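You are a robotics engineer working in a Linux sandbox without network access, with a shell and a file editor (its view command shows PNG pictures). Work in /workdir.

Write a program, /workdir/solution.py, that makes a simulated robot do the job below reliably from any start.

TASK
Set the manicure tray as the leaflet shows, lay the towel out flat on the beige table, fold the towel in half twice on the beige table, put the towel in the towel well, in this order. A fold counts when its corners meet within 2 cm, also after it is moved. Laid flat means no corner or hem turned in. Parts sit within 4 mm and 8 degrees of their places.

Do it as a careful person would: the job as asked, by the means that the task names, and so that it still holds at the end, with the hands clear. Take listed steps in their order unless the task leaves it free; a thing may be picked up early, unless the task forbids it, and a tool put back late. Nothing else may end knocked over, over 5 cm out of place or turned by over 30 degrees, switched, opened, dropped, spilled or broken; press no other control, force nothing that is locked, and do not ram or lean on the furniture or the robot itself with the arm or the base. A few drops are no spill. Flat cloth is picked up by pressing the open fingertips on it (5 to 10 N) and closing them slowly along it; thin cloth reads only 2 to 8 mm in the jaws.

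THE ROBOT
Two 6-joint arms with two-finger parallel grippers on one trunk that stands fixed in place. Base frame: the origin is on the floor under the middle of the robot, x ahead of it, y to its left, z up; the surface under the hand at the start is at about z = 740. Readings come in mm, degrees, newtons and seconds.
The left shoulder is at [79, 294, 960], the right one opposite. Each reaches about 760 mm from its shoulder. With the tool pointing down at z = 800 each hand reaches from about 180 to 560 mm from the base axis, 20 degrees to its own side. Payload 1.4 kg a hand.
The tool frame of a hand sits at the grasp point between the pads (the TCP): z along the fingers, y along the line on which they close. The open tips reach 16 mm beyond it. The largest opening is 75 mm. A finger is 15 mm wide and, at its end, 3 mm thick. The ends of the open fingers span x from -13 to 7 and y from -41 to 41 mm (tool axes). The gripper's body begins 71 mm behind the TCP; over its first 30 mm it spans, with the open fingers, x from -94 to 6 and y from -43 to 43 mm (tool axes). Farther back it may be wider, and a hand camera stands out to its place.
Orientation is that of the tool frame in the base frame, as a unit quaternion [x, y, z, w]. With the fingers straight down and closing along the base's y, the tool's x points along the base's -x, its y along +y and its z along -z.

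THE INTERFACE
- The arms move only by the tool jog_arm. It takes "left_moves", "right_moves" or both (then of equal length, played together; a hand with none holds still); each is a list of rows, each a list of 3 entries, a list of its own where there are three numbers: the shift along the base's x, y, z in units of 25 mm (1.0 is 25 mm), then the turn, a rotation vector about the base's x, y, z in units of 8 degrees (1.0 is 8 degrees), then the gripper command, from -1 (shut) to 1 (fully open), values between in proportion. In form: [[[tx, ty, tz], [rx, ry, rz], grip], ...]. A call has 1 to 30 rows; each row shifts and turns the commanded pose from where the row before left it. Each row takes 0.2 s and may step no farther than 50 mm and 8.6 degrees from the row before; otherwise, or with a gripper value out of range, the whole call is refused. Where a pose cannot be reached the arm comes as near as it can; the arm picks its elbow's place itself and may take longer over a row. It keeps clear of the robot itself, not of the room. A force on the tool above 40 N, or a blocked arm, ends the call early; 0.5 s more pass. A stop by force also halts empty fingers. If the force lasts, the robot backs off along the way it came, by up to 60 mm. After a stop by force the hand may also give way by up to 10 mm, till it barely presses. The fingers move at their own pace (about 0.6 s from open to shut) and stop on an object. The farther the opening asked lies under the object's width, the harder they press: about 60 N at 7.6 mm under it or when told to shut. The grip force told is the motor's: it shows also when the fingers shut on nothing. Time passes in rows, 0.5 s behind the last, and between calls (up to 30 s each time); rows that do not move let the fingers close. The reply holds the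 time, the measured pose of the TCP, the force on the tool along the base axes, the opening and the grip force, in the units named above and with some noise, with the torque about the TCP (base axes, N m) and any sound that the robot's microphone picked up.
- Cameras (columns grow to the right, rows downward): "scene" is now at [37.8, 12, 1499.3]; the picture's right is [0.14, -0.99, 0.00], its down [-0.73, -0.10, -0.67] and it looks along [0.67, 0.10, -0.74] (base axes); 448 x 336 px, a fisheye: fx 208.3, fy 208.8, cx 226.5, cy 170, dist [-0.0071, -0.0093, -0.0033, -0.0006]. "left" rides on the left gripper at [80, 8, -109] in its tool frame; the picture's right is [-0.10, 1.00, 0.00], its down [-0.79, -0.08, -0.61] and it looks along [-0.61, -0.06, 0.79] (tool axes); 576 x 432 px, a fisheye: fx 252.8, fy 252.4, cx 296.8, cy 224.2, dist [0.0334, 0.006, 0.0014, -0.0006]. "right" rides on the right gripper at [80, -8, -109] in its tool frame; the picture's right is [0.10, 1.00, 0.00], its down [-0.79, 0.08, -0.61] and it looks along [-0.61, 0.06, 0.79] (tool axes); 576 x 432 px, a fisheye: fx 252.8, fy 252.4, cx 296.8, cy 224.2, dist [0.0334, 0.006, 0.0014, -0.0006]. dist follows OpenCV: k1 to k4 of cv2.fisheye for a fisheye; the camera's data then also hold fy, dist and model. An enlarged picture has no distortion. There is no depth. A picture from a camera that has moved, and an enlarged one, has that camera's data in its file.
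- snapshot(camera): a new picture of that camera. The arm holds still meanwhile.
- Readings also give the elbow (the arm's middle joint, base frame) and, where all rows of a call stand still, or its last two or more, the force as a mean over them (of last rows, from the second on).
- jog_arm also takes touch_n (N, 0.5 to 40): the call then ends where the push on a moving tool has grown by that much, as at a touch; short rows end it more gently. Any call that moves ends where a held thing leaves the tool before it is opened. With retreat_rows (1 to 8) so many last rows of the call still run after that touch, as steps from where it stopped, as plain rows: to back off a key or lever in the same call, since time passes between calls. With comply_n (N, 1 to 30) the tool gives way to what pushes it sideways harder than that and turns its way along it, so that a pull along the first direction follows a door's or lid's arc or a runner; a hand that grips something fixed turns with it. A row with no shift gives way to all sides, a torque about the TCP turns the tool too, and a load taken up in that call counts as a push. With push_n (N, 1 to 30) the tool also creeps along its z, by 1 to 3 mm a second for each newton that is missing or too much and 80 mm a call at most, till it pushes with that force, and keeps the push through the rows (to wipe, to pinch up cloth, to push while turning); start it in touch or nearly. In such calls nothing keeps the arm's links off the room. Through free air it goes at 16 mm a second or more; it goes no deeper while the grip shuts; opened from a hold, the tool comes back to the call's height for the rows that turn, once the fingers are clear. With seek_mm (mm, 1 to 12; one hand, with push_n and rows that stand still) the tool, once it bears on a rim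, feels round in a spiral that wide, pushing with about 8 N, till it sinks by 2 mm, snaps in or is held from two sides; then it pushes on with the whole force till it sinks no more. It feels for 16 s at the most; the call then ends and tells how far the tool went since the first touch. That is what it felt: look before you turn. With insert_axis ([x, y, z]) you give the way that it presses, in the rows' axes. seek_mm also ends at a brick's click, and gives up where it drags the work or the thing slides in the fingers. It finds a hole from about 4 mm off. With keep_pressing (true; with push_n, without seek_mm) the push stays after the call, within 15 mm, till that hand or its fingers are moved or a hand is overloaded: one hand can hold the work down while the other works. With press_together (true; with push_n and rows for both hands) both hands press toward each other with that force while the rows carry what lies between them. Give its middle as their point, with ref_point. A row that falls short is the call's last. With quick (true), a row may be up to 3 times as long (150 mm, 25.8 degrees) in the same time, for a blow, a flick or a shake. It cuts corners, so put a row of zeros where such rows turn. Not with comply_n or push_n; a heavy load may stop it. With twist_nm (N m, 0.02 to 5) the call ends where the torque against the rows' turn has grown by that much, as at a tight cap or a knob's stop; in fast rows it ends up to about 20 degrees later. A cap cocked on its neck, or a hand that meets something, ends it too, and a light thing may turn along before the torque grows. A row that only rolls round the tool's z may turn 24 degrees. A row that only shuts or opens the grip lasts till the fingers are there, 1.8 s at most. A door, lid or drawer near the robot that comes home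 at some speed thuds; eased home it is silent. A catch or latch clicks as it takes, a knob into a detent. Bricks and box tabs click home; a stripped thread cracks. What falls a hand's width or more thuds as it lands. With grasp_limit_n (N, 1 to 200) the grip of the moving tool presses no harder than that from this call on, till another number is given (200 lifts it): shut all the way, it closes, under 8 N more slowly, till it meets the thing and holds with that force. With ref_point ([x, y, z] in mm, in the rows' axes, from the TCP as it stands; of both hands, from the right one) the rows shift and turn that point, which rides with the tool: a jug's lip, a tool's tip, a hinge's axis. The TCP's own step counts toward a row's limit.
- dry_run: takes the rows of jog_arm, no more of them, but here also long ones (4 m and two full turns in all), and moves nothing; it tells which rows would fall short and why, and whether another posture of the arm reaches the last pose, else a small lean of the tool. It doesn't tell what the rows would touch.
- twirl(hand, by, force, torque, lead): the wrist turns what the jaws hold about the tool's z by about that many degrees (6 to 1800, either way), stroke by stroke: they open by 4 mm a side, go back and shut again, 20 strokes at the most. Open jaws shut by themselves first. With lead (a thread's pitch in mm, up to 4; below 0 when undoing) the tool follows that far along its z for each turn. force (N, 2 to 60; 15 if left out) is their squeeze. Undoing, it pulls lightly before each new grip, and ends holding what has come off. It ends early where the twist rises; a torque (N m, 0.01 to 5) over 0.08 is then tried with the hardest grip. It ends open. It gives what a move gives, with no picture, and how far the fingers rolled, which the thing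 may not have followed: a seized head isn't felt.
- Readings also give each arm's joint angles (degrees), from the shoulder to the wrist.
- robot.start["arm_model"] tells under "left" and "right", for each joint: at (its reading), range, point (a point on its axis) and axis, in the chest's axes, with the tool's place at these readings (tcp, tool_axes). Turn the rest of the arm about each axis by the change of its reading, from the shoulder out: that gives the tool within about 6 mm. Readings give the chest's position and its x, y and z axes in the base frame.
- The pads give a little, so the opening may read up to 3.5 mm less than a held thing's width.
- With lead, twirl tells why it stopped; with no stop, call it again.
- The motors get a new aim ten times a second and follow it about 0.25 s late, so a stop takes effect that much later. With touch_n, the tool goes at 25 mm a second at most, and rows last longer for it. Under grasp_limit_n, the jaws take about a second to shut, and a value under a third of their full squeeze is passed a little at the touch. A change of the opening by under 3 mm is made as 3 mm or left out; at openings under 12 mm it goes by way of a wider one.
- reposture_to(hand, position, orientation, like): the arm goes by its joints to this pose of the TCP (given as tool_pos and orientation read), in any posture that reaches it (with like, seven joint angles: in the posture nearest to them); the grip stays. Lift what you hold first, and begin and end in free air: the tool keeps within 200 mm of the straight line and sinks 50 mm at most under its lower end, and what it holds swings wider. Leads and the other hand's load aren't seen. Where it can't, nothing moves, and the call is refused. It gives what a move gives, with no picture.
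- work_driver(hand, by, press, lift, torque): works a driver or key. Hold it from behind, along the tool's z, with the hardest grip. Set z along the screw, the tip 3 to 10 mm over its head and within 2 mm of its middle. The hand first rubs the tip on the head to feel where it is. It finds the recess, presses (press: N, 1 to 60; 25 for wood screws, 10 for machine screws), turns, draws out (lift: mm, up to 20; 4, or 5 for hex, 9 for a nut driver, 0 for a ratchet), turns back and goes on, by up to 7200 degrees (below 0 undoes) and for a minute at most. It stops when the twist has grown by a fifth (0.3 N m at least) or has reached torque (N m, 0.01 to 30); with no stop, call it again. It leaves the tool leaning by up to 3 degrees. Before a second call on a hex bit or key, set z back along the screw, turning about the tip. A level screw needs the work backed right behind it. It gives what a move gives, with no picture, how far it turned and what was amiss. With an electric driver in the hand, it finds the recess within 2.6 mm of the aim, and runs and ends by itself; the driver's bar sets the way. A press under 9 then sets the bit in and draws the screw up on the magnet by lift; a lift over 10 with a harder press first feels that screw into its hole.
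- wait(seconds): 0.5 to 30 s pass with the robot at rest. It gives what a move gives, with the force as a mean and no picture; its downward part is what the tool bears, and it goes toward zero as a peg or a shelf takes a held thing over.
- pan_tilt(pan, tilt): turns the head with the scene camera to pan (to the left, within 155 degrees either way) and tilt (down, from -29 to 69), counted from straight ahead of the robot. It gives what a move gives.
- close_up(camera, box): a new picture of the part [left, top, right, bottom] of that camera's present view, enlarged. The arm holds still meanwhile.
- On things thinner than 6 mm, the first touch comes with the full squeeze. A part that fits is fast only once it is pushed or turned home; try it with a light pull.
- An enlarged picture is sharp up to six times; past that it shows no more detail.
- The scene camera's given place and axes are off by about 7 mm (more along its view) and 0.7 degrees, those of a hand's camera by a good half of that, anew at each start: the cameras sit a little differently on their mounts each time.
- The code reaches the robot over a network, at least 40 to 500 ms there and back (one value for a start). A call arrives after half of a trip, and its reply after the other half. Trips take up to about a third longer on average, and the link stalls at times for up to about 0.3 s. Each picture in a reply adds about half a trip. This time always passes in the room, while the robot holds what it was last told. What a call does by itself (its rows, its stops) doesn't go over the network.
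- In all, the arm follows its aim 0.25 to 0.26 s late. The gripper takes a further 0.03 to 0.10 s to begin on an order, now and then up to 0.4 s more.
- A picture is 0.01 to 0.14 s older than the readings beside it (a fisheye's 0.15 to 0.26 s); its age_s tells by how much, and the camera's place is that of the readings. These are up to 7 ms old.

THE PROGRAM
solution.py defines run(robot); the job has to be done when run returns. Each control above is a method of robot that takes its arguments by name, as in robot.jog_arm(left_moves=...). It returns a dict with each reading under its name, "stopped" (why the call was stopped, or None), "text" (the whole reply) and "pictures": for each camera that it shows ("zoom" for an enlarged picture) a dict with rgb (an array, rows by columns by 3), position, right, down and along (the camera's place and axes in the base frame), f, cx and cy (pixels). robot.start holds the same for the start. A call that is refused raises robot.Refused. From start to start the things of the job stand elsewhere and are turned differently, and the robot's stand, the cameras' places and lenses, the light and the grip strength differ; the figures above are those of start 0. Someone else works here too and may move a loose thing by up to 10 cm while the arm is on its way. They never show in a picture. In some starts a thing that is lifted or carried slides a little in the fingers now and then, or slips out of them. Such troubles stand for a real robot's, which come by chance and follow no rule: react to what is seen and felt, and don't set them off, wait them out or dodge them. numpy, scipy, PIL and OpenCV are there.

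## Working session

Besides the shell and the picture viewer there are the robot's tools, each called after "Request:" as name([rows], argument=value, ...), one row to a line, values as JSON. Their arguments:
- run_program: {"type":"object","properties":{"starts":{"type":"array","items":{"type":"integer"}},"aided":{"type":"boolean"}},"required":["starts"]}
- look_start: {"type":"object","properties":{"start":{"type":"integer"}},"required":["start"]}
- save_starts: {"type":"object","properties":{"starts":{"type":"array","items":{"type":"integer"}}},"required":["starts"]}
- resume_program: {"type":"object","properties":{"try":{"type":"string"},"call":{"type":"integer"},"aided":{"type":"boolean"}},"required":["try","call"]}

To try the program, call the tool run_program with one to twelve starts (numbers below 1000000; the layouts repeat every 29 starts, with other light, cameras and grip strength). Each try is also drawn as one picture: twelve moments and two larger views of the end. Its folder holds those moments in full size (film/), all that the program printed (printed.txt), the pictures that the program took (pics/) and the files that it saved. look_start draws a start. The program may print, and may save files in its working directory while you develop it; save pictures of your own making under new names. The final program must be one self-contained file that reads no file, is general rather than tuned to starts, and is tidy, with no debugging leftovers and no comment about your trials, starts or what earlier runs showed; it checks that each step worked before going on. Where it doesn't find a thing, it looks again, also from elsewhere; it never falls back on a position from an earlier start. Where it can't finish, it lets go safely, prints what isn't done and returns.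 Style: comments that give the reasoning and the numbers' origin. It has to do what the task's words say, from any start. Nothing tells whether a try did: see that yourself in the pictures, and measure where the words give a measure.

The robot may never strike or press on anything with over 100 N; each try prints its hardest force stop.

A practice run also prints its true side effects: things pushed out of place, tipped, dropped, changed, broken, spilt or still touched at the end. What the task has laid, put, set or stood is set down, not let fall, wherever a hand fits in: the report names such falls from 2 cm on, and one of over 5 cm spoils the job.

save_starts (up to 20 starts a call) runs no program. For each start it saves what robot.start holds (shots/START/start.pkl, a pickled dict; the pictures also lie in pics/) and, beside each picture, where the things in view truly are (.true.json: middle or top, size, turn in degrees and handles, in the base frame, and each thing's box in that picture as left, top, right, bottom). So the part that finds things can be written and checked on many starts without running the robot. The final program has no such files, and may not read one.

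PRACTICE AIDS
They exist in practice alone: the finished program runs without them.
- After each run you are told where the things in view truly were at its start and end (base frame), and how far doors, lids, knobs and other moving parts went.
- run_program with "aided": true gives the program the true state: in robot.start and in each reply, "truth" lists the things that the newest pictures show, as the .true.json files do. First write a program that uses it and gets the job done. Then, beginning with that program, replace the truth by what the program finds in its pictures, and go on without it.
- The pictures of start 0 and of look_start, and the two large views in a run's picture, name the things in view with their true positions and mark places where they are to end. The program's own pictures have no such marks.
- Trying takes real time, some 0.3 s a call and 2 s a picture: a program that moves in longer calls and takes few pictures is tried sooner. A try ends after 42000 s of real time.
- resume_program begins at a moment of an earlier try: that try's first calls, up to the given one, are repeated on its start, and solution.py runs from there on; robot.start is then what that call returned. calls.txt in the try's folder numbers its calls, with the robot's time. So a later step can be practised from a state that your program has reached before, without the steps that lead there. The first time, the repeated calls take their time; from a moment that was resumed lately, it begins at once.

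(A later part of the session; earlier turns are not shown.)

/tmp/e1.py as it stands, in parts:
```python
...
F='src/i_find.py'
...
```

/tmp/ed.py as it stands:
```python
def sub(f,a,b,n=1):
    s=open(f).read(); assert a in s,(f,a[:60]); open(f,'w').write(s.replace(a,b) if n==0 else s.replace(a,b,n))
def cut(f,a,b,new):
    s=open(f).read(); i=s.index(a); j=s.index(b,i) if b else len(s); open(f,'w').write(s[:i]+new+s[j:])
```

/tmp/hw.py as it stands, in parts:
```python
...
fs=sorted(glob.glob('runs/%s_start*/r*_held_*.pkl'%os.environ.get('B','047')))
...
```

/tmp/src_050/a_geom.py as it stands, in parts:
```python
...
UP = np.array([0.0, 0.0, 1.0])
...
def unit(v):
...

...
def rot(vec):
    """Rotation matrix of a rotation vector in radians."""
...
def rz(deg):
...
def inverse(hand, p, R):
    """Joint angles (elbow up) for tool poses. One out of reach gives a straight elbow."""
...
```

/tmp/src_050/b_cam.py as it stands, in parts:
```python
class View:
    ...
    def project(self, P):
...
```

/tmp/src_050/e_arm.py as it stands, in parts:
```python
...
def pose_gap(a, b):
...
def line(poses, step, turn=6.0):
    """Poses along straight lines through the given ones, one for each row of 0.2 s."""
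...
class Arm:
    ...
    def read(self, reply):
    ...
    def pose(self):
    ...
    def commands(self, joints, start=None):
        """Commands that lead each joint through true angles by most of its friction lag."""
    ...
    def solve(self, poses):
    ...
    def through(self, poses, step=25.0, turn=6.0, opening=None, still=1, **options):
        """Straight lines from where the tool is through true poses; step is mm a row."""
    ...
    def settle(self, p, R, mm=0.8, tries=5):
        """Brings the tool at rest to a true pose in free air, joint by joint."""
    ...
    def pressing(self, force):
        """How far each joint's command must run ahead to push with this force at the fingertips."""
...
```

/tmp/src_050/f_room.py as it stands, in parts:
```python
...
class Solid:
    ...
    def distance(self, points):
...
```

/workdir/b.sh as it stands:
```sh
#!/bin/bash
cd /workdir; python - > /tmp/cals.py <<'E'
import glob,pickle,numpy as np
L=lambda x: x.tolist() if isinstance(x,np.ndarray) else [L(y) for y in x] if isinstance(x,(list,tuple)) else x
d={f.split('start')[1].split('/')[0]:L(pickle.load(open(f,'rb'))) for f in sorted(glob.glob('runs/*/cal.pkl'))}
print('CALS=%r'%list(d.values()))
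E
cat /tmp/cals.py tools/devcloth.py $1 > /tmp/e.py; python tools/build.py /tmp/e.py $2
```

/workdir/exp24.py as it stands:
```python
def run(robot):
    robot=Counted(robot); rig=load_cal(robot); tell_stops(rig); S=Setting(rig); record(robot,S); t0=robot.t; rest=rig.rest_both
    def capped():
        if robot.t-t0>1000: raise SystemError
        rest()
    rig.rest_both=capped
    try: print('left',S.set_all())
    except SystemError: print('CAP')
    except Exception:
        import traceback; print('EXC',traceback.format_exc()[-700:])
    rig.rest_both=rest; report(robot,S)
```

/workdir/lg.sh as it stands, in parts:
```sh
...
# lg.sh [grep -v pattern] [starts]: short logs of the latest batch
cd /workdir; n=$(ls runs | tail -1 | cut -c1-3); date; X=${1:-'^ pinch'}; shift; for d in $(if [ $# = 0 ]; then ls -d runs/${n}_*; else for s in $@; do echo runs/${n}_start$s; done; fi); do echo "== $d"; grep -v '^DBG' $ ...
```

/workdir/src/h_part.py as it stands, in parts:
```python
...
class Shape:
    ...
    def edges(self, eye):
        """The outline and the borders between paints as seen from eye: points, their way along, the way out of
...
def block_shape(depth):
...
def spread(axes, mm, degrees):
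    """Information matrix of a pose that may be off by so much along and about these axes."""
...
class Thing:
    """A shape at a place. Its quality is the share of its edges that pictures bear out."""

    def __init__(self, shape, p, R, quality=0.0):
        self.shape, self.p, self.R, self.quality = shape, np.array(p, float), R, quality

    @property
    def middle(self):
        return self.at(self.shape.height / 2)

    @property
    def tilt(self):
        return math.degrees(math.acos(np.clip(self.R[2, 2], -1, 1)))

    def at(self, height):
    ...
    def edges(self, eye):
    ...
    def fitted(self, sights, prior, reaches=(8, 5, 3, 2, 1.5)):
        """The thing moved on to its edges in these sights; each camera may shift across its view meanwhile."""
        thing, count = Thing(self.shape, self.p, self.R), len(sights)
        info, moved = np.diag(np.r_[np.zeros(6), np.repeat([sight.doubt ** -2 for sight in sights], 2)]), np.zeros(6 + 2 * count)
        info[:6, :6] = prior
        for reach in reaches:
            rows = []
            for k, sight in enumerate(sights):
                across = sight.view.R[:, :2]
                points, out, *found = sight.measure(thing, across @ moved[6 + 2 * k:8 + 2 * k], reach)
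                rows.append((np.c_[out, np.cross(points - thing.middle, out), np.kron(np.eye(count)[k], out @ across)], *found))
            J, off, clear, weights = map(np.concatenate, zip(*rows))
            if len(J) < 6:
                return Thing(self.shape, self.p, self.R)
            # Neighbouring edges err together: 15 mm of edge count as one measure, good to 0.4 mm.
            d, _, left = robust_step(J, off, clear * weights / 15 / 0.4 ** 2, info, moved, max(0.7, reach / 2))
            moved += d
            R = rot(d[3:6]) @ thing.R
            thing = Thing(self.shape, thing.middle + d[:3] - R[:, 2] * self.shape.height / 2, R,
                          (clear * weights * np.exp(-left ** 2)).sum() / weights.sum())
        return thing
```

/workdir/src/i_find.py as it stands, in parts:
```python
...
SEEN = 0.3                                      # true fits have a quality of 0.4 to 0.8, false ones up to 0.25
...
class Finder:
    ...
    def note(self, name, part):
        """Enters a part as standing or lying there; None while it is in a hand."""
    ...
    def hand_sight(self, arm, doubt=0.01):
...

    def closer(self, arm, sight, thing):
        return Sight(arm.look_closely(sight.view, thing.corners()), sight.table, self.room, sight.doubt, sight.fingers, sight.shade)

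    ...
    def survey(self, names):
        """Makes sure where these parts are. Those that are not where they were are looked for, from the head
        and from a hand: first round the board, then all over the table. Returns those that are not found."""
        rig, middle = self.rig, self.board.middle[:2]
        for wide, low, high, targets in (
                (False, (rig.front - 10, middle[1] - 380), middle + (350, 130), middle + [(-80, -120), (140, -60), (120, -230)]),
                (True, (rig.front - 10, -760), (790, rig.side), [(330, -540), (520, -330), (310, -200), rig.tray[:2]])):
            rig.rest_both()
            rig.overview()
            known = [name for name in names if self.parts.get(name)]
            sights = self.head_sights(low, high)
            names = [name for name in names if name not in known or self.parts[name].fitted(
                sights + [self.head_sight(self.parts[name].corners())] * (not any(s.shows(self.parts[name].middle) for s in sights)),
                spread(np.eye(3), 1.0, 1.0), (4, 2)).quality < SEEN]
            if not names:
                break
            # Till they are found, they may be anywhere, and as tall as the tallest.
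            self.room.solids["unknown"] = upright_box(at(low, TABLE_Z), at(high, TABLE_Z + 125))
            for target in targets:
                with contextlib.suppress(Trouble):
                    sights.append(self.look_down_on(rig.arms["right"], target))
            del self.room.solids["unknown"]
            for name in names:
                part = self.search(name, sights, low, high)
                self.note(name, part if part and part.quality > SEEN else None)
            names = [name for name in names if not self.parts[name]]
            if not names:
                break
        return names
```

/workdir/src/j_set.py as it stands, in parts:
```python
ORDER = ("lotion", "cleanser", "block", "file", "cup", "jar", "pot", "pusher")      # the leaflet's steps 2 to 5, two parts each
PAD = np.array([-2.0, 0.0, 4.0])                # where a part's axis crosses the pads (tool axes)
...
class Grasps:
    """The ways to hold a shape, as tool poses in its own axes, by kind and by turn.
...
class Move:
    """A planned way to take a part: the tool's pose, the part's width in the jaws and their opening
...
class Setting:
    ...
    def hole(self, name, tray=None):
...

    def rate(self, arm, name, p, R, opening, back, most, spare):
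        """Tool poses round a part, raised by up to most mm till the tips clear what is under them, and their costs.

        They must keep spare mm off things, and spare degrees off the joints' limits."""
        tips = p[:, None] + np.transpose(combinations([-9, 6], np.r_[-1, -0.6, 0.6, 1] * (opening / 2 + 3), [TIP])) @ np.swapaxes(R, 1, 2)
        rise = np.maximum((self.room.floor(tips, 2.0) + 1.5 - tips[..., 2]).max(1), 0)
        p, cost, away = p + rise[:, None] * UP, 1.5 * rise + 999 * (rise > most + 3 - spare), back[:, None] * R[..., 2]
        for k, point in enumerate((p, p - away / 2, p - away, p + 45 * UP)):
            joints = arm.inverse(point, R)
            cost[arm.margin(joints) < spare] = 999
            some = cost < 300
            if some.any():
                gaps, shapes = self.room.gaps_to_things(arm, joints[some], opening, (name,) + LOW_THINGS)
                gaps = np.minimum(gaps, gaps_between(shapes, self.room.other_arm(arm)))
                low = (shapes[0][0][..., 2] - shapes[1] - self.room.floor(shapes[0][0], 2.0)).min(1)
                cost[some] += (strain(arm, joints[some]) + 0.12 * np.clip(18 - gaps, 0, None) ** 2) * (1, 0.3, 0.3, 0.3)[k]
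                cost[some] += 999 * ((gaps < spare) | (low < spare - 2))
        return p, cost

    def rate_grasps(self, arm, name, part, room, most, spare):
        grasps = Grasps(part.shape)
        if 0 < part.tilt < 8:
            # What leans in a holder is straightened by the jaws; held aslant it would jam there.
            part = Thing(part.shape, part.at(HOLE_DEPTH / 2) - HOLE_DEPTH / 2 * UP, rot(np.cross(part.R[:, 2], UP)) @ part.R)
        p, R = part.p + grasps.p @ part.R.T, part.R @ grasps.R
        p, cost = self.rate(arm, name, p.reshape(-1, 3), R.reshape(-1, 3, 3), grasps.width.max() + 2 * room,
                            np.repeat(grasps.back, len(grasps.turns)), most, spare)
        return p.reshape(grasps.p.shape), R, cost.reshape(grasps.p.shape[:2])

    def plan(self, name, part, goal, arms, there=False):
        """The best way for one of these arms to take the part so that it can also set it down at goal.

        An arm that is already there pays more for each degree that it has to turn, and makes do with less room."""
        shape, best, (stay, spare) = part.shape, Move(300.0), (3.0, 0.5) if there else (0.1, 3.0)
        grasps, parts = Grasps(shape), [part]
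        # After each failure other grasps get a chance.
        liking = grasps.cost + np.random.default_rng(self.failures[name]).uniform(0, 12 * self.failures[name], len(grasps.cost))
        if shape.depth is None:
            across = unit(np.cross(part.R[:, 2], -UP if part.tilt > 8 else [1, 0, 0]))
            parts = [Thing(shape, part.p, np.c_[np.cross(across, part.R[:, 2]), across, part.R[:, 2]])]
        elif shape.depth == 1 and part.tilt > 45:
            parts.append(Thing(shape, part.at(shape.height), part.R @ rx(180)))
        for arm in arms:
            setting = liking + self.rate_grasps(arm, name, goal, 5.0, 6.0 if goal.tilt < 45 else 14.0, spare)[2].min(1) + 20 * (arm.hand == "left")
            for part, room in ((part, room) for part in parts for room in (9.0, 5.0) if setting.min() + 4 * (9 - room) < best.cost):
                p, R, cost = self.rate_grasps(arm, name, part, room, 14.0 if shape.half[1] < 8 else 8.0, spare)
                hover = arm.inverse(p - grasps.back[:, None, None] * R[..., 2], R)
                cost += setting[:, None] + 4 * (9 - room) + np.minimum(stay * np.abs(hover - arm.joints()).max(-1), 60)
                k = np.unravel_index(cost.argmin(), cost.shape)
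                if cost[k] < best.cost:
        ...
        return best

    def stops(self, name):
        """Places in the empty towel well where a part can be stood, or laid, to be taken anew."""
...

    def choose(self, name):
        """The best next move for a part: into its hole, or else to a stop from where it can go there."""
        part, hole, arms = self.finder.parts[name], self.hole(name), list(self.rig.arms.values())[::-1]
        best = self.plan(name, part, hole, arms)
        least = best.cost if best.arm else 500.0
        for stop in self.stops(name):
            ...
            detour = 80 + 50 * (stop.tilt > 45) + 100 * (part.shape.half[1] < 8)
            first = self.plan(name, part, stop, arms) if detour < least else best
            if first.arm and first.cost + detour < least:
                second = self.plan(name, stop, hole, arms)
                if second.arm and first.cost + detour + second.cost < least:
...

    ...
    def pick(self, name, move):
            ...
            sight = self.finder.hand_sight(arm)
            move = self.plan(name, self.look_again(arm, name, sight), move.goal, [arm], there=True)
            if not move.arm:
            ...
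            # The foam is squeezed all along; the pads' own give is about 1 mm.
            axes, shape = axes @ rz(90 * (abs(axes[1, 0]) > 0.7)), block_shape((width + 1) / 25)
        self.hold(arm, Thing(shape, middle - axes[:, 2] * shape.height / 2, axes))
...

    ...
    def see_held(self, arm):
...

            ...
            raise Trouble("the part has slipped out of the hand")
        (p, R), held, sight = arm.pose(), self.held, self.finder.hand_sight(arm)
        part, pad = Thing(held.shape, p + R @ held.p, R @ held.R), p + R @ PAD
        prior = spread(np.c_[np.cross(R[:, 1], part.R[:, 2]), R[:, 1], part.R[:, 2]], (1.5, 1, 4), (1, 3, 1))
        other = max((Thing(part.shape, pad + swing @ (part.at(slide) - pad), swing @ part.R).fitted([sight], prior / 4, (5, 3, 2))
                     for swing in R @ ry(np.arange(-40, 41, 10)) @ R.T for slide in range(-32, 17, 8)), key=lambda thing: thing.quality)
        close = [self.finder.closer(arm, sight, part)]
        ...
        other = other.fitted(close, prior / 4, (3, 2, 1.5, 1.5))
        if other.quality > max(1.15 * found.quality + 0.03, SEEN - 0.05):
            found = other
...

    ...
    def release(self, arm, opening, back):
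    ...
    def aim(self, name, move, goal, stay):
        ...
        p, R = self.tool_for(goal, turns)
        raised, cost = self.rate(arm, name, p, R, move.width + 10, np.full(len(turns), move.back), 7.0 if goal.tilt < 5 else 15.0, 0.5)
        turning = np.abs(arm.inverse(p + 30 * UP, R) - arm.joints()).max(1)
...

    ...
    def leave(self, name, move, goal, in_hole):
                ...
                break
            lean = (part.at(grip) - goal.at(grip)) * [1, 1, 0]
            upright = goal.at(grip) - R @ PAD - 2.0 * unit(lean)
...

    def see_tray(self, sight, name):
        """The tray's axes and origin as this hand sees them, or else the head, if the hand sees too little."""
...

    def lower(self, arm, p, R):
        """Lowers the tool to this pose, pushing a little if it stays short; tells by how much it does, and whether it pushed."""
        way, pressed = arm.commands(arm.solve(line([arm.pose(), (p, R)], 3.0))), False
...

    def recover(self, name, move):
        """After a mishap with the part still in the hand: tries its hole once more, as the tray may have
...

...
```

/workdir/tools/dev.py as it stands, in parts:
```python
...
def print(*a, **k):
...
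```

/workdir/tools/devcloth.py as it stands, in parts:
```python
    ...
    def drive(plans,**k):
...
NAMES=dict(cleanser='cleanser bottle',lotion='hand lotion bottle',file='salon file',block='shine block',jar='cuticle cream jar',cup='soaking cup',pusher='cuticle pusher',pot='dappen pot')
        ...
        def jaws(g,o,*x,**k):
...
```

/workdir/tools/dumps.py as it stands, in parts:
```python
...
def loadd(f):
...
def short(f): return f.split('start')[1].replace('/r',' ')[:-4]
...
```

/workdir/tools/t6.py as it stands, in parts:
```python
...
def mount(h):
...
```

View /workdir/v/m.png

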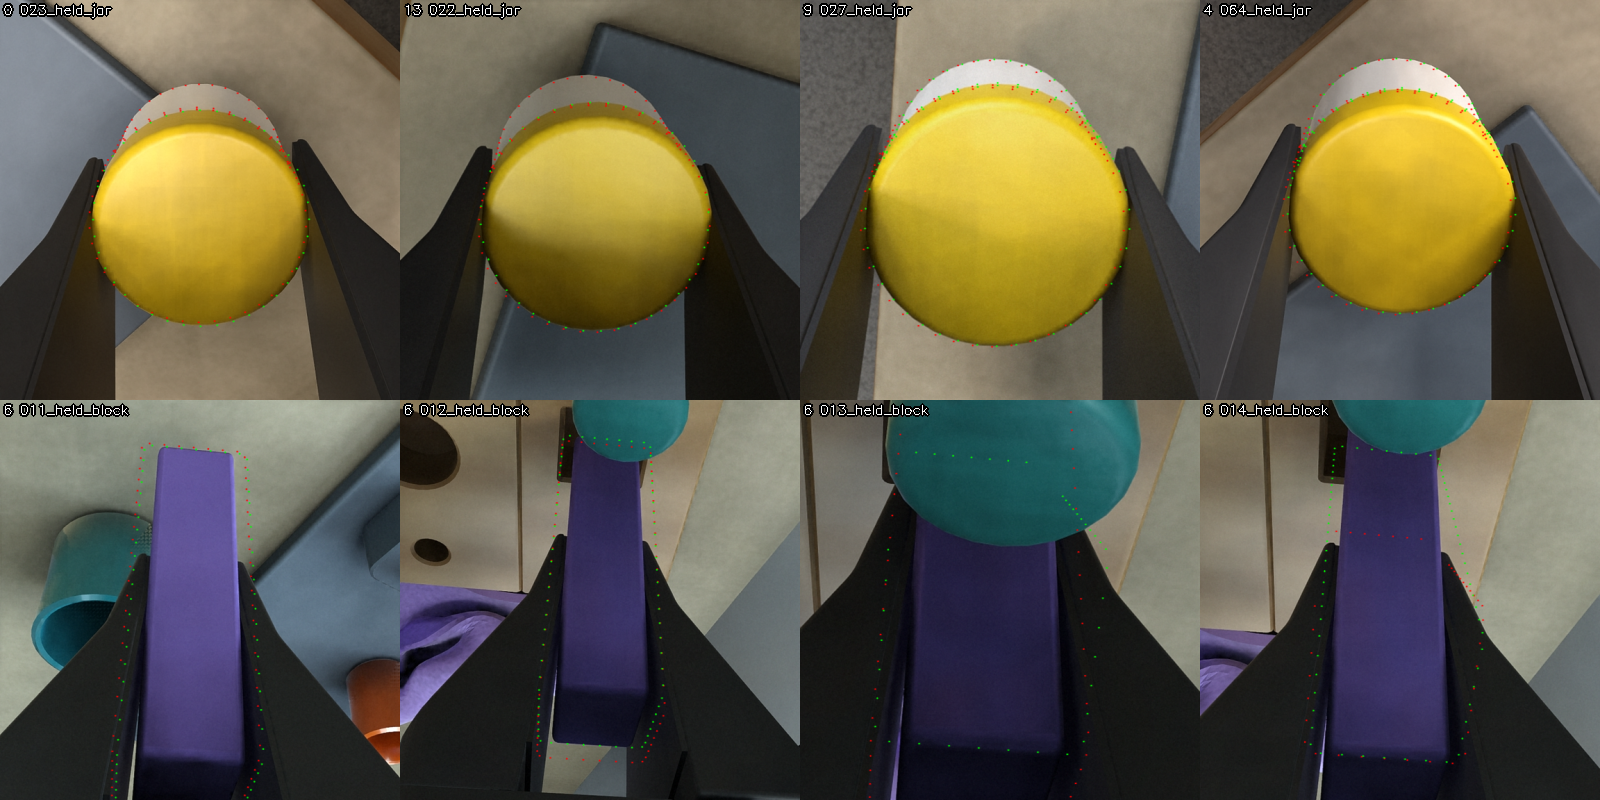

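```bash
cd /workdir; for s in 4 6 3 8; do echo "== $s"; awk '/^(lotion|cleanser|block|file|cup|jar|pot|pusher) t /{p=($1=="file")} p' runs/051_start$s/log.txt | sed -E 's/ +/ /g; s/ call [0-9]+//' | cut -c1-70 | head -44 | tr '\n' '|'; echo; done; echo "== 27";  awk '/^(lotion|cleanser|block|file|cup|jar|pot|pusher) t /{p=($1=="cleanser")} p' runs/051_start27/log.txt | sed -E 's/ +/ /g; s/ call [0-9]+//' | cut -c1-70 | head -24 | tr '\n' '|'; echo; grep -h -A1 "true file" runs/051_start{0,1,7,9,12,13,25,27}/log.txt | grep -v '^--' | sed -E 's/ +/ /g' | paste - - | cut -c1-100; grep -h "check\|   hand" runs/051_*/log.txt | sed -E 's/ +/ /g;s/check//' | tr '\n' ' '
```

```text
== 4
file t 390 right cost 28 lean 43 width 4/34 | look [0.5 2.4 0.3] tilt 2 q 0.67| grip 3.2| board 0.47 0.63| held op 3.2 foot [-47.7 2.4 20.8] turn [ -0.8 -35.7 1.2] |Tray: the file cannot be set down as it is held| held op 3.2 foot [ 47.1 -2.4 -19.6] turn [ 0.8 36.1 -1.5] | held op 3.2 foot [-48.4 2.9 24.4] turn [ -0.7 -34.5 1.7] | held op 3.2 foot [ 46.2 -2.8 -21.3] turn [ 0.8 32.9 -1.5] | lower P [-2.2 -0.2 6.1]| lower P [-1.6 -2.6 6.1]| lower P [-2. 2.5 5.5]| lower P [-1. 0.3 5.9]| lower P [-2.2 -0.7 5.8]| lower P [-0.8 0.3 6. ]| lower P [-1.7 0. 6.2]| lower P [-1.8 0.3 5.4]| lower P [-0.2 -1.6 5.9]| lower P [-2. 3.3 5.2]| lower [-0.3 1.3 3. ]| lower P [0.4 0.3 5. ]| in [ 1.4 10.6 3. ] 0.0| found file [1, 1, 0] tilt 8/7 q 0.63|file t 644 right cost 34 lean 37 width 4/34 | look [-0.1 1.2 -0.2] tilt 7 q 0.62| grip 3.2| board 0.41 0.61|Tray: the file cannot be set down as it is held| lower [-0.8 -0.3 2.8]| lower P [ 0.3 -0.5 2.5]| in [ 0.3 -0.5 1.6] 0.0|file t 710 right cost 50 lean 38 width 4/34 | look [-1.2 4.2 0.3] tilt 4 q 0.57| grip 3.2| board 0.50 0.61| held op 3.2 foot [-47.1 3.1 24.8] turn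 [ -0.6 -33. 2.4] |Tray: the file cannot be set down as it is held| held op 3.2 foot [ 44.9 -2.9 -22.1] turn [ 0.5 32.4 -2.6] | held op 3.2 foot [-49.7 3. 26.9] turn [ -0.9 -37.3 1.5] | held op 3.2 foot [-74.7 1. -3.2] turn [ 0.5 -42.2 -0.2] | lower [-0.5 0.4 1.9]| lower [-1. 0.3 1.5]| in [-0.1 0.4 0.6] 0.0| found file [2, 1, -1] tilt 101/100 q 0.65|
== 6
file t 415 right cost 9 lean 15 width 4/34 | look [-1.4 2.2 0.7] tilt 2 q 0.60| grip 3.2| board 0.42 0.52| lower P [ 5. 6.7 23.4]| lower P [ 3.1 5.8 23.5]| lower P [ 2.6 6.4 23.2]| held op 3.2 foot [-0.4 -0.1 -2.5] turn [ 0.1 0.6 -0. ] | lower P [ 2.3 12.1 19.8]| lower P [ 0.3 12.9 15.3]| held op 3.2 foot [ 31.9 -1.1 -27.1] turn [ 0.1 29. -0.5] |Tray: the file cannot be set down as it is held| lower [-0.8 -0.1 -1.6]| lower [ 0.3 -0.2 2.1]| in [ 0.2 -0.2 1.1] 0.0|file t 593 right cost 12 lean 15 width 4/34 | look [-2.3 0.4 0. ] tilt 3 q 0.48| grip 3.2| board 0.45 0.47| lower P [ 3.6 8.3 23.9]| lower P [-3.9 30.6 11.3]| held op 3.2 foot [ 23.3 0.4 -23.7] turn [-0.2 26.1 0.5] |Tray: the file cannot be set down as it is held| lower P [-1.3 1.9 5.8]| lower P [-0.5 -1.2 4.8]| lower P [-0.5 2.6 5.7]| lower P [-1.6 1.3 5.3]| lower P [-0.3 1.6 3.3]| lower P [-0.4 3.6 12.2]| lower [-1.7 0.6 1.7]| lower [0.3 0. 2.8]| in [ 0.8 -7. 1.8] 0.0| found file [19, -8, -26] tilt 90/90 q 0.26| found file [23, -11, -32] tilt 98/90 q 0.49|
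== 3
file t 189 right cost 36 lean 30 width 16/34 | look [ 0.1 0.2 -0.6] tilt 0 q 0.78| grip 15.4| board 0.51 0.48| held op 15.4 foot [-2.1 1.3 -0.8] turn [-0.2 -1.4 0.1] | lower P [-0.2 -0.6 4. ]| lower P [-1.5 0.4 4.1]| lower P [ 0.1 -0.1 3.7]| lower P [14. 0.1 12.4]| held op 15.4 foot [ 17.7 -0.2 -14.3] turn [-0. 14.5 -0.1] | lower P [1. 0.9 4. ]| lower P [2.2 0.6 5.4]| lower P [3. 0.2 5.1]| lower P [2.5 1.5 6.1]| lower P [1. 0.5 5.3]| lower P [1.8 0.3 5.8]| lower P [1.9 0. 5.5]| lower P [0.7 0.1 5.2]| lower P [1.5 0.8 5.5]|Tray: the file does not go down into its place| lower P [ 0.9 0.4 -0.9]| lower P [-0.4 0.2 -0.7]| in [ 0. 0.2 -1.4] 0.0| true file [-2.8 -2.1 0. ] 4| stands [-0.7 -0.6 0.9] tilt 1.3 q 0.65|
== 8
file t 321 right cost 33 lean 14 width 16/34 | look [-0.2 -0.2 0.6] tilt 0 q 0.68| grip 15.2| board 0.51 0.45| held op 15.2 foot [-3.2 0.6 0.8] turn [ 0. -2.3 -0.1] | lower [ 0.1 -0.4 0.7]| lower [0. 0.1 1.2]| in [0.6 0.1 0.3] 0.0| true file [-4.4 -1. 0. ] 5| stands [-3.8 0.1 -0.4] tilt 5.2 q 0.61| grip 15.6| true file [-4.4 0. 0. ] 5| stands [-4. 0.6 -0.3] tilt 5.3 q 0.60| grip 16.0| true file [-4.4 0. 0. ] 5| stands [-3.9 0.6 -0.4] tilt 5.2 q 0.57| grip 16.0| true file [-4.4 -1. 0. ] 5| stands [-3.6 -0.7 -0.3] tilt 5.1 q 0.59| grip 15.6|
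== 27
cleanser t 140 right cost 93 lean 105 width 31/49 STOP90| look [-1.7 1. 0.1] tilt 60 q 0.70| grip 28.9| lower P [-1.4 -1.4 -4. ]| lower [-1.2 -1.3 -3.5]| in [-1.1 -1.3 8.4] 11.741399187569186| found cleanser [-89, -318, 20] tilt 10/90 q 0.12| found cleanser [1, 0, 0] tilt 92/90 q 0.60|
 true file [-0.6 -1.1 0. ] 0	 stands [-0.1 0.7 -0.1] tilt 1.0 q 0.50
 true file [-1.6 -1.1 0. ] 0	 check file 0.35
 true file [-1.4 -0.9 0. ] 0	 stands [-0.5 1.3 0. ] tilt 1.1 q 0.55
 true file [-1.4 -0.9 0. ] 0	 check file 0.36
 true file [-0.8 0.5 0. ] 0	 stands [1. 1.2 0.1] tilt 1.2 q 0.66
 true file [-0.8 0.5 0. ] 0	 check file 0.38
 true file [0.5 3.1 0. ] 5	 stands [-0.2 3.8 0.6] tilt 3.6 q 0.66
 true file [-0.5 3.1 0. ] 5	 stands [-1. 4.1 0.1] tilt 4.7 q 0.65
 true file [0.5 3.1 0. ] 5	 stands [-0.3 4. 0.8] tilt 3.9 q 0.65
 true file [0.5 3.1 0. ] 5	 stands [-0.4 3.7 0.5] tilt 3.6 q 0.66
 true file [-3.1 -2.1 0. ] 5	 stands [-2.8 -2.3 -0.6] tilt 4.0 q 0.47
 true file [-3.1 -2.1 0. ] 5	 stands [-3.2 -1.7 -0.6] tilt 3.8 q 0.45
 true file [-3.1 -2.1 0. ] 5	 stands [-3.2 -1.7 -0.4] tilt 4.6 q 0.46
 true file [-3.1 -2.1 0. ] 5	 stands [-3.1 -1.6 -0.3] tilt 4.4 q 0.45
 true file [1.9 2.9 0. ] 4	 check file 0.46
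 true file [ 0.1 -1.6 0. ] 1	 stands [-0.8 -0.1 0.6] tilt 1.3 q 0.72
 true file [ 1.9 -0.5 0. ] 0	 stands [1.1 2.1 1.4] tilt 3.8 q 0.52
 true file [ 0.9 -0.4 0. ] 0	 check file 0.32
 true file [ 1.1 -0.3 0. ] 0	 stands [0.4 0.3 0.5] tilt 0.5 q 0.70
 true file [ 1.1 -0.3 0. ] 0	 check file 0.53
  lotion 0.4   cleanser 0.58   block 0.6   file 0.35   cup 0.8   pot 0.6   pusher 0.26   lotion 0.3   cleanser 0.53   block 0.56   file 0.36   cup 0.82   jar 0.33   pot 0.64   pusher 0.3   lotion 0.47   cleanser 0.58   block 0.5   file 0.46   cup 0.84   jar 0.43   pot 0.71   pusher 0.33   lotion 0.45   cleanser 0.59   block 0.52   file 0.32   cup 0.82   jar 0.46   pot 0.69   pusher 0.28   lotion 0.52   block 0.71   file 0.53   cup 0.79   jar 0.41   pot 0.71   pusher 0.3   lotion 0.36   cleanser 0.61   block 0.66   file 0.47   cup 0.81   jar 0.44   pusher 0.31   lotion 0.54   cleanser 0.64   block 0.22  hand 0.04   lotion 0.43   cleanser 0.59   block 0.58   file 0.38   cup 0.8   jar 0.42   pot 0.76   pusher 0.3   lotion 0.49   cleanser 0.59   block 0.58   file 0.36   cup 0.82   jar 0.48   pot 0.73   pusher 0.34 
```

```bash
cd /workdir; cat > /tmp/e2.py <<'E'
exec(open('/tmp/ed.py').read())
J='src/j_set.py'; H='src/h_part.py'; F='src/i_find.py'
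sub(H,'''Its quality is the share of its edges that pictures bear out."""

    def __init__(self, shape, p, R, quality=0.0):
        self.shape, self.p, self.R, self.quality = shape, np.array(p, float), R, quality
''','''Its support is the length of its edges that pictures bear out, and its quality their share."""

    def __init__(self, shape, p, R, quality=0.0, support=0.0):
        self.shape, self.p, self.R, self.quality, self.support = shape, np.array(p, float), R, quality, support
''')
sub(H,'''            thing = Thing(self.shape, thing.middle + d[:3] - R[:, 2] * self.shape.height / 2, R,
                          (clear * weights * np.exp(-left ** 2)).sum() / weights.sum())''','''            support = (clear * weights * np.exp(-left ** 2)).sum()
            thing = Thing(self.shape, thing.middle + d[:3] - R[:, 2] * self.shape.height / 2, R, support / weights.sum(), support)''')
sub(J,'for slide in range(-32, 17, 8)), key=lambda thing: thing.quality)','for slide in range(-32, 17, 8)), key=lambda thing: thing.quality * thing.support)')
sub(J,'''        if other.quality > max(1.15 * found.quality + 0.03, SEEN - 0.05):''','''        if other.quality > max(1.1 * found.quality + 0.03, SEEN - 0.05) and other.support > 1.15 * found.support:''')
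sub(J,'''        (p, R), held, sight = arm.pose(), self.held, self.finder.hand_sight(arm)
        part, pad = Thing(held.shape, p + R @ held.p, R @ held.R), p + R @ PAD
''','''        (p, R), held, sight = arm.pose(), self.held, self.finder.hand_sight(arm)
        part, pad = Thing(held.shape, p + R @ held.p, R @ held.R), p + R @ PAD
        self.finder.hide_behind_others(sight, part)
''')
sub(F,'''    def closer(self''','''    def hide_behind_others(self, sight, thing):
        """Adds the parts that stand between the hand's camera and this thing to what is hidden in its sight."""
        view, mask = sight.fingers
        way = (thing.middle - view.p)[:2]
        for part in filter(None, self.parts.values()):
            if 0 < (part.middle - view.p)[:2] @ way < way @ way - 15 * np.linalg.norm(way):
                cv2.fillConvexPoly(mask, cv2.convexHull(view.project(part.edges(view.p)[0]).round().astype(np.int32)), 1.0)

    def closer(self''')
# sight line cost
sub(J,'''    def rate(self, arm, name, p, R, opening, back, most, spare):
        """Tool poses round a part, raised by up to most mm till the tips clear what is under them, and their costs.
''','''    def rate(self, arm, name, foot, p, R, opening, back, most, spare):
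        """Tool poses round a part whose foot is there, raised by up to most mm till the tips clear what is under them, and their costs.
''')
sub(J,'''        for k, point in enumerate((p, p - away / 2''','''        sight_line = foot + 25 * UP + np.linspace(0.15, 0.6, 4)[:, None, None] * (p + R @ arm.mount[0] - foot)
        for other in set(ORDER) & set(self.room.solids) - {name}:
            cost += 15 * (self.room.solids[other].distance(sight_line) < 5).any(0)
        for k, point in enumerate((p, p - away / 2''')
sub(J,'self.rate(arm, name, p.reshape(-1, 3)','self.rate(arm, name, part.p, p.reshape(-1, 3)')
sub(J,'self.rate(arm, name, p, R, move.width','self.rate(arm, name, goal.p, p, R, move.width')
sub(J,'''    def plan(self, name, part, goal, arms, there=False):
        """The best way for one of these arms to take the part so that it can also set it down at goal.

        An arm that is already there pays more for each degree that it has to turn, and makes do with less room."""
        shape, best, (stay, spare) = part.shape, Move(300.0), (3.0, 0.5) if there else (0.1, 3.0)
''','''    def plan(self, name, part, goal, arms, spare, stay=0.1):
        """The best way for one of these arms to take the part so that it can also set it down at goal.

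        stay is the cost of each degree that the arm has to turn for it."""
        shape, best = part.shape, Move(300.0)
''')
sub(J,'move.goal, [arm], there=True)','move.goal, [arm], 0.0, stay=3.0)')
sub(J,'else 15.0, 0.5)','else 15.0, 0.0)')
sub(J,'def choose(self, name):','def choose(self, name, spare):')
sub(J,'best = self.plan(name, part, hole, arms)','best = self.plan(name, part, hole, arms, spare)')
sub(J,'first = self.plan(name, part, stop, arms) if','first = self.plan(name, part, stop, arms, spare) if')
sub(J,'second = self.plan(name, stop, hole, arms)','second = self.plan(name, stop, hole, arms, spare + 1.5)')
sub(J,'''        for name in names:
            move = self.choose(name) if self.finder.parts[name] else Move(300.0)''','''        for name, spare in ((name, spare) for name in names for spare in (3.0, 0.7)):
            move = self.choose(name, spare) if self.finder.parts[name] else Move(300.0)''')
cut(J,'''        """Lowers the tool to this pose, pushing''','    def recover','''        """Lowers the tool to this pose. If it stays short, it pushes a little and wiggles, so that a part slips
        off the hole's chamfer. Tells by how much it stays short in the end, and whether it pushed."""
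        way, pressed = arm.commands(arm.solve(line([arm.pose(), (p, R)], 3.0))), False
        drive({arm: (way + way[-1:], [arm.grip] * (len(way) + 1))})
        wiggle = [(p + rz(90 * k) @ [2, 0, 0], rz(4 * math.sin(2 * k)) @ R) for k in range(6)] + [(p, R)]
        for newtons, poses in ((1.5, []), (2.5, wiggle), (4, [])):
            if arm.pose()[0][2] - p[2] > 3:
                run = (arm.commands(arm.solve(poses), arm.inverse(p, R)) if poses else []) + way[-1:] * 2
                drive({arm: ([q + arm.pressing([0, 0, -newtons]) for q in run], [arm.grip] * len(run))})
                pressed = True
        return arm.pose()[0][2] - p[2], pressed

''')
cut(J,'''            lean = (part.at(grip) - goal.at(grip))''','    def see_tray','''            # The jaws right what leans toward one of them; a lean between them is turned back, and a degree farther.
            lean = np.cross(UP, part.R[:, 2])
            turn = rot(R[:, 1] * (lean @ R[:, 1]))
            upright = part.p + rot(-0.02 * unit(lean)) @ (grip * UP) - R @ PAD
            leaning = upright + (turn @ (grip * UP) - rot(-0.02 * unit(lean)) @ (grip * UP)) @ R * [1, 0, 1] @ R.T, turn @ R
            arm.through([(leaning[0] - move.back * leaning[1][:, 2], leaning[1])], opening=34.0, still=3)
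            arm.through([(leaning[0] - 5 * leaning[1][:, 2], leaning[1])], step=8.0)
            arm.settle(*leaning, mm=1.0, tries=3)
            arm.jaws(0, rows=6, grasp_limit_n=8)
            arm.through([(upright, R)], step=2.0, still=2)
            print("  righted", arm.pose()[0] - upright, arm.settle(upright, R, mm=0.7))
            self.release(arm, move.width + 14, move.back)

''')
sub('/tmp/pp.py','mv=S.choose(name)','mv=S.choose(name,3.0); mv=mv if mv.arm else S.choose(name,0.7)')
E
python /tmp/e2.py; ./b.sh exp24.py; cat /tmp/pq.py; cat /tmp/hw.py; cat tools/plan_test.py | head -40
```

```text
__name__='x'; exec(open('/workdir/tools/plan_test.py').read()); exec(open('/workdir/tools/dumps.py').read().split('\n',1)[1])
for n in map(int,sys.argv[1:]):
    m,rig=fake(n); S=Setting(rig); F=S.finder; d=loadd(sorted(glob.glob('runs/%s_start%d/r*survey.pkl'%(os.environ.get('B','046'),n)))[0]); rig.room.solids.clear(); rig.room.solids.update(d['room'].solids); rig.tray=d['tray']
    for name in ORDER: F.note(name,F.search(name,d['SS'],d['low'],d['high']))
    out=[]; t0=time.process_time(); todo=list(ORDER)
    while todo:
        for name in todo:
            mv=S.choose(name)
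            if mv.arm: break
        else: out.append('NONE %s'%todo); break
        z=mv.part.R.T@mv.pose[1]; stop=np.linalg.norm(mv.goal.p-S.hole(name).p)>1
        out.append('%s %s%3.0f/%-3.0f%s'%(name[:3],'L' if mv.arm.hand=='left' else '',mv.cost,math.degrees(math.atan2(-z[2,0],-z[2,2])),('STOP%d'%mv.goal.tilt) if stop else ''))
        F.note(name,mv.goal)
        if not stop: todo.remove(name)
    print('%2d'%n,*out,'cpu %.0f'%(time.process_time()-t0),flush=True)
exec(open('/workdir/tools/dumps.py').read())
cv2.setNumThreads(1); np.set_printoptions(precision=1,suppress=True)
def one(f):
    d=loadd(f); S=d['S']; W=Sight(S.fingers[0],S.table,d['room'],S.doubt,S.fingers,1.5); p,R=d['tool']; part=thing(d,'guess'); pad=p+R@PAD
    if d['name']=='block' and not os.environ.get('NEW'):
        ax=R.T@part.R; part=Thing(block_shape((d['opening']+1)/25),part.p,part.R@rz(90*(abs(ax[1,0])>.7)))
    elif d['name']=='block': part.shape=block_shape((d['opening']+1)/25)
    prior = spread(np.c_[np.cross(R[:, 1], part.R[:, 2]), R[:, 1], part.R[:, 2]], (1.5, 1, 4), (1, 3, 1)); t0=time.time()
    other = max((Thing(part.shape, pad + swing @ (part.at(slide) - pad), swing @ part.R).fitted([W], prior / 4, (5, 3, 2))
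                     for swing in R @ ry(np.arange(-40, 41, 10)) @ R.T for slide in range(-32, 17, 8)), key=lambda thing: thing.quality)
    found=part.fitted([S],prior,(3,2,1.5,1.5)); o2=other.fitted([S],prior/4,(3,2,1.5,1.5))
    win=o2 if o2.quality>max(1.15*found.quality+.03,.25) else found
    s='%s kept q %.2f %s | wide q %.2f close %.2f d %s %.0f° %s t %.1f'%(short(f),found.quality,(found.p-part.p)@part.R,other.quality,o2.quality,(o2.p-found.p)@part.R,pose_gap((o2.p,o2.R),(found.p,found.R))[1],'OTHER' if win is o2 else '',time.time()-t0)
    return s,tile(d,[(found,(255,255,0)),(o2,(0,255,0))],300,''),win is o2 or found.quality<.3
fs=sorted(glob.glob('runs/%s_start*/r*_held_*.pkl'%os.environ.get('B','047')))
with multiprocessing.Pool(2) as P: R=P.map(one,fs)
print(len(R))
for r in R:
    if r[2]: print(r[0])
save('m',montage([r[1] for r in R if r[2]][:20],5))
# planning only, on an ideal robot, for every layout: heap hem -> turn_over -> lay_toward
import time,io,contextlib
src=open('/workdir/tools/mock.py').read(); exec(src[:src.index('os.makedirs')]); exec(open('/workdir/tools/devcloth.py').read())
class M2(Mock):
    def dry_run(s,**k): return dict(text='ok')
def fake(n):
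    m=M2(n); m.truth=truth(n); rig=Rig(m); t=m.truth; tb=t['beige table']; rig.front=tb['top'][0]-412; rig.side=tb['top'][1]+915
    for a in rig.arms.values(): a.set_fix(np.zeros(29))
    rig.room.solids["wall"] = upright_box([-600, rig.side + 12, 0], [1500, rig.side + 500, 2500]); rig.room.solids["sill"] = upright_box([-600, rig.side - 38, 985], [rig.front + 200, rig.side + 500, 1035])
    tr=t['manicure tray']; rig.set_tray(np.r_[tr['centre'][:2],tr['yaw']])
    true_solids(rig,m)
    for k in [k for k in rig.room.solids if ' ' in k and not k.startswith('set') and k!='manicure board']: del rig.room.solids[k]
    for h,a in rig.arms.items(): m.pose[h]=a.command=forward(h,rig.rest_joints(h)); a.read(m.rep())
    rig.overview(); return m,rig
def poly(P):
    P=np.array(P,float); pts=np.vstack([a+(b-a)*np.arange(0,1,1/np.linalg.norm(b-a))[:,None] for a,b in zip(P,np.roll(P,-1,0))]); return Outline(pts)
if __name__=='__main__':
  o0,c0=pickle.load(open('/workdir/runs/026_start19/t01.pkl','rb'))[2:]
  for n in map(int,sys.argv[1:]):
    m,rig=fake(n); T=Towel(rig); c=np.array(m.truth['towel']['own_corners'])[:,:2]
    R=rz(direction(c[0]-c[2])-direction(c0[0,:2]-c0[2,:2]))[:2,:2]; o=Outline((o0-c0[2,:2])@R.T+c[2]); t0=time.process_time(); msg=[]
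    hems=hems_of(o); h=hems[0]; S=T.site
    for name,f in (('heap',lambda: T.turn_over(h) if T.room_for_right(h) else (msg.append('SHIFT'),T.shift(o,h))),('toward',lambda:T.lay_toward(hems_of(poly([S.at(0,0),S.at(332,0),S.at(332,260),S.at(0,260)]))[0] if 0 else min(hems_of(poly([S.at(0,0),S.at(332,0),S.at(332,260),S.at(0,260)]))[:2],key=lambda h:h.holds[0][0][0])))):
        try: f(); rig.rest_both()
        except Trouble as e:
            msg.append((name,str(e),[a.pose()[0].round().tolist() for a in rig.arms.values()])); m,rig=fake(n); T=Towel(rig)
    print(n,S.origin,'%.0f'%direction(S.ahead),'reach %.0f'%S.reach(738),'hem cost %.0f span %.0f'%(h.cost,h.span),[round(x.cost) for x in hems[1:3]],'cpu %.0f t %.0f'%(time.process_time()-t0,m.t),msg,flush=True)
```

```bash
cd /workdir; python - <<'E'
exec(open('/tmp/ed.py').read())
f='/tmp/hw.py'
sub(f,'key=lambda thing: thing.quality)','key=lambda thing: thing.quality*thing.support)')
sub(f,'win=o2 if o2.quality>max(1.15*found.quality+.03,.25) else found','win=o2 if o2.quality>max(1.1*found.quality+.03,.25) and o2.support>1.15*found.support else found; old=thing(d,"found"); jump=pose_gap((old.p,old.R),(part.p,part.R))[0]>8')
cut(f,"    s='%s kept","    return s,","""    s='%s kept q %.2f/%.0f t%.0f | other %.2f/%.0f t%.0f d %s | true %d %s %s'%(short(f),found.quality,found.support,found.tilt,o2.quality,o2.support,o2.tilt,(o2.p-found.p)@part.R,d['truth'][NAMES[d['name']]]['tilt'],'OTHER' if win is o2 else '','jumped' if jump else '')
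""")
sub(f,'win is o2 or found.quality<.3','win is o2 or found.quality<.25 or jump')
sub(f,"with multiprocessing","fs=[f for f in fs if 'jar' not in f or int(f.split('/r')[-1][:3])%6==0 or fs[fs.index(f)-1][-7:]!='jar.pkl']\nwith multiprocessing")
sub('/tmp/pq.py','mv=S.choose(name)','mv=S.choose(name,3.0); mv=mv if mv.arm else S.choose(name,0.7)')
E
OMP_NUM_THREADS=1 OPENBLAS_NUM_THREADS=1 B=051 NEW=1 timeout 550 python /tmp/hw.py
```

```text
311
0 023_held_jar kept q 0.50/114 t16 | other 0.69/81 t33 d [-8.8 -9.3  0.7] | true 16  jumped
1 007_held_lotion kept q 0.07/13 t1 | other 0.41/109 t4 d [  4.6  -0.6 -33.2] | true 4 OTHER jumped
13 022_held_jar kept q 0.56/129 t16 | other 0.56/128 t16 d [ 0.1 -0.  -0. ] | true 16  jumped
27 027_held_pot kept q 0.05/10 t1 | other 0.04/10 t1 d [ 1.1 -3.1 -4.9] | true 87  
3 018_held_file kept q 0.51/107 t2 | other 0.73/162 t14 d [-0.6 20.3  2.8] | true 13 OTHER jumped
4 009_held_block kept q 0.62/117 t0 | other 0.79/137 t6 d [1.  0.  2.9] | true 1 OTHER 
4 018_held_file kept q 0.69/91 t1 | other 0.70/98 t35 d [49.6  2.  17. ] | true 1  jumped
4 019_held_file kept q 0.61/83 t68 | other 0.82/147 t33 d [-48.3  -2.1  14.6] | true 35 OTHER jumped
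4 020_held_file kept q 0.62/81 t1 | other 0.57/89 t27 d [43.2  1.7  9.8] | true 0  jumped
4 022_held_file kept q 0.62/88 t1 | other 0.79/142 t33 d [-48.1  -2.6  15.1] | true 31 OTHER jumped
4 044_held_file kept q 0.66/86 t1 | other 0.64/90 t32 d [51.7  2.7 13.6] | true 0  jumped
4 045_held_file kept q 0.56/77 t65 | other 0.74/133 t33 d [-47.3  -3.4  14.9] | true 34 OTHER jumped
4 046_held_file kept q 0.62/79 t2 | other 0.57/85 t26 d [42.8  1.7  9.8] | true 1  jumped
4 047_held_file kept q 0.67/62 t36 | other 0.71/64 t33 d [-3.5 -0.2  0.8] | true 1  jumped
4 048_held_file kept q 0.43/9 t4 | other 0.70/62 t45 d [-64.2  -0.2  49.3] | true 79 OTHER 
6 013_held_block kept q 0.46/33 t1 | other 0.58/38 t30 d [30.5 -0.3 -0.8] | true 2 OTHER jumped
6 014_held_block kept q 0.48/33 t37 | other 0.59/84 t3 d [-31.2  -0.3  12.2] | true 2 OTHER jumped
6 015_held_block kept q 0.57/76 t1 | other 0.75/99 t22 d [-13.5  -0.5  10.1] | true 17 OTHER jumped
6 026_held_file kept q 0.59/88 t1 | other 0.76/130 t29 d [-37.4  -1.2  17.6] | true 27 OTHER jumped
6 034_held_file kept q 0.54/76 t2 | other 0.73/124 t39 d [-40.7  -1.5  25.2] | true 38 OTHER jumped
8 004_held_lotion kept q 0.22/65 t2 | other 0.35/110 t1 d [ 0.3 -0.  -4.9] | true 1 OTHER 
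8 013_held_block kept q 0.55/75 t1 | other 0.68/100 t10 d [ 2.   0.1 13.2] | true 0 OTHER 
```

```bash
cd /workdir; B=051 python /tmp/pq.py 3 27; python /tmp/pp.py 13 23 25
```

```text
 3 lot  12/42  cle  12/42  blo  21/42  fil  36/28  cup  12/30  jar  18/41  pot  53/-105STOP90 pot  83/-45 pus   7/30  cpu 6
27 lot   9/30  cle 123/105STOP90 cle L 48/62  blo  12/14  fil  15/30  cup L 37/41  jar  31/15  pot  15/-0  pus   6/15  cpu 7
13 lot  11/30  cle  15/42  blo NONE fil  36/30  cup  12/-0  jar  16/-15 pot  20/-0  pus   6/15  cpu 3
23 lot   9/15  cle  70/62 STOP0 blo  24/30  fil  10/15  cup  10/-0  jar  16/-15 pot  17/-0  pus   5/15  cpu 8
25 lot   7/30  cle  45/52  blo  44/-45STOP0 fil NONE cup   9/30  jar  26/42  pot  42/42  pus  12/42  cpu 4
```

```bash
cd /workdir; cat > /tmp/t.py <<'E'
exec(open('/workdir/tools/dumps.py').read())
np.set_printoptions(precision=2,suppress=True)
for r in sorted(glob.glob('runs/051_start*')):
    f=sorted(glob.glob(r+'/r*_held_block.pkl'))[0]; d=loadd(f); g=thing(d,'guess'); p,R=d['tool']; prior = spread(np.c_[np.cross(R[:, 1], g.R[:, 2]), R[:, 1], g.R[:, 2]], (1.5, 1, 4), (1, 3, 1)); out=[]
    for e in (-2,-1,0,1,2):
        t=Thing(block_shape((d['opening']+e)/25),g.p,g.R).fitted([d['S']],prior,(3,2,1.5,1.5)); out.append('%.2f %s'%(t.quality,((t.p-g.p)@np.c_[np.cross(R[:,1],g.R[:,2]),g.R[:,2]]).round(1)))
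    print(short(f),d['opening'],*out)
E
python /tmp/t.py; cat > /tmp/t2.py <<'E'
src=open('/tmp/pp.py').read(); exec(src[:src.index('for n in map')])
for n,nm in ((13,'block'),(25,'file')):
    sys.argv=['',str(n)]; body=src[src.index('for n in map'):src.index('    out=[]')]; exec(body)
    for k in ORDER[:ORDER.index(nm)]: F.note(k,S.hole(k))
    for lab,part in (('pick',F.parts[nm]),('hole',S.hole(nm)),('lying',S.stops(nm)[-1]),('lying',S.stops(nm)[-3])):
      for a in rig.arms.values():
        G=Grasps(part.shape); c=S.rate_grasps(a,nm,part,5.,8.,0.7)[2].min(1); z=G.R[:,0]
        print(n,lab,a.hand,sorted({(int(w),round(math.degrees(math.atan2(-R[2,0],-R[2,2])))) for w,R,x in zip(G.width,z,c) if x<300}))
    print(rig.room.solids['leaflet'].centre)
E
python /tmp/t2.py; python - <<'E'
exec(open('/workdir/tools/dumps.py').read())
for s in (13,25): print(loadd(sorted(glob.glob('runs/051_start%d/r*survey.pkl'%s))[0])['room'].solids['leaflet'].centre)
E
```

```text
0 012_held_block 18.8 0.46 [0.9 0.8] 0.60 [0.8 0.8] 0.69 [0.3 0.9] 0.64 [1.4 0.6] 0.52 [0.5 0.9]
1 013_held_block 18.5 0.56 [0.6 1.3] 0.75 [0.4 1.6] 0.78 [0.9 0.7] 0.76 [ 1.4 -0.2] 0.59 [1.  0.5]
12 010_held_block 18.4 0.50 [-0.7  0.1] 0.61 [-0.8  0.3] 0.79 [-0.9  0.3] 0.75 [-0.4 -0.2] 0.59 [-0.5 -0.1]
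13 013_held_block 18.6 0.49 [1.7 0.5] 0.71 [0.5 0.5] 0.82 [1.9 0.7] 0.83 [2.7 0.7] 0.72 [2.7 0.7]
25 009_held_block 17.9 0.55 [-0.6 -2. ] 0.62 [-1.3 -1.9] 0.76 [-1.8 -1.9] 0.73 [ 0.1 -1.9] 0.57 [-0.2 -1.9]
27 006_held_block 18.6 0.46 [-0.6  0.3] 0.64 [-0.7  0.2] 0.76 [-0.3 -0.5] 0.69 [-0.1 -0.8] 0.62 [-0.3 -0.5]
3 010_held_block 18.0 0.49 [0.3 0.5] 0.68 [0.1 0.9] 0.76 [0.2 0.7] 0.75 [0.6 0.3] 0.68 [0.6 0.2]
4 009_held_block 18.4 0.44 [-0.4  0.2] 0.62 [-2.1  0.6] 0.64 [-0.8  0.5] 0.62 [1.  0.1] 0.57 [1.4 3.1]
6 011_held_block 18.0 0.49 [0.2 0.5] 0.72 [-1.2  2.3] 0.79 [-0.3  1.1] 0.76 [ 1.1 -0.7] 0.63 [0.1 0.5]
7 012_held_block 18.4 0.53 [0.9 1.5] 0.60 [0.9 1.6] 0.72 [0.6 1.5] 0.67 [1.2 1.3] 0.51 [0.8 1.4]
8 011_held_block 18.3 0.55 [-1.7  1. ] 0.72 [-2.   1.1] 0.80 [-2.1  1.1] 0.77 [-1.5  0.9] 0.60 [-2.   1.1]
9 011_held_block 18.7 0.51 [-0.6 -0. ] 0.65 [-0.8  0. ] 0.75 [-1.   0.1] 0.69 [-0.8 -0.1] 0.62 [-0.9 -0. ]
[ 800.84 -215.27  875.16]
[ 751.5  -219.21  874.37]Traceback (most recent call last):
  File "/tmp/t2.py", line 3, in <module>
    sys.argv=['',str(n)]; body=src[src.index('for n in map'):src.index('    out=[]')]; exec(body)
                                   ~~~~~~~~~^^^^^^^^^^^^^^^^
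ValueError: substring not found
```

```bash
cd /workdir; sed -i 's/block_shape((width + 1) \/ 25)/block_shape((width + 0.2) \/ 25)/; s/# The foam is squeezed all along; the pads. own give is about 1 mm./# The foam is squeezed all along./' src/j_set.py; sed -i 's/block_shape((width + 0.2) \/ 25)/block_shape(width \/ 25)/' src/j_set.py; sed -i "s/d\['opening'\]+1)/d['opening'])/g" /tmp/hw.py; sed -i 's/src=open/PP=open/; s/src\[/PP[/g; s/src\.index/PP.index/g' /tmp/t2.py; ./b.sh exp24.py; python /tmp/t2.py
```

```text
13 pick left []
13 pick right []
13 hole left [(25, 42), (25, 52), (25, 62), (25, 75)]
13 hole right [(25, -45), (25, -30), (25, -15), (25, 0), (25, 15), (25, 30), (25, 42), (25, 52), (25, 62)]
13 lying left [(25, 105), (25, 120), (25, 135)]
13 lying right [(25, -120), (25, -105), (25, -90), (25, -75), (25, -55), (25, 75), (25, 90), (25, 105), (25, 120), (25, 135)]
13 lying left [(25, -105), (25, -90), (25, -75), (25, -55), (25, -45), (25, 75), (25, 90), (25, 105), (25, 120)]
13 lying right [(25, -90), (25, -75), (25, -55), (25, -45)]
[ 761.42 -250.    872.31]
25 pick left []
25 pick right [(16, 15), (16, 30), (16, 42), (16, 52), (16, 62)]
25 hole left [(4, 30), (4, 42)]
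25 hole right []
25 lying left []
25 lying right []
25 lying left []
25 lying right []
[ 762.42 -200.    872.31]
```

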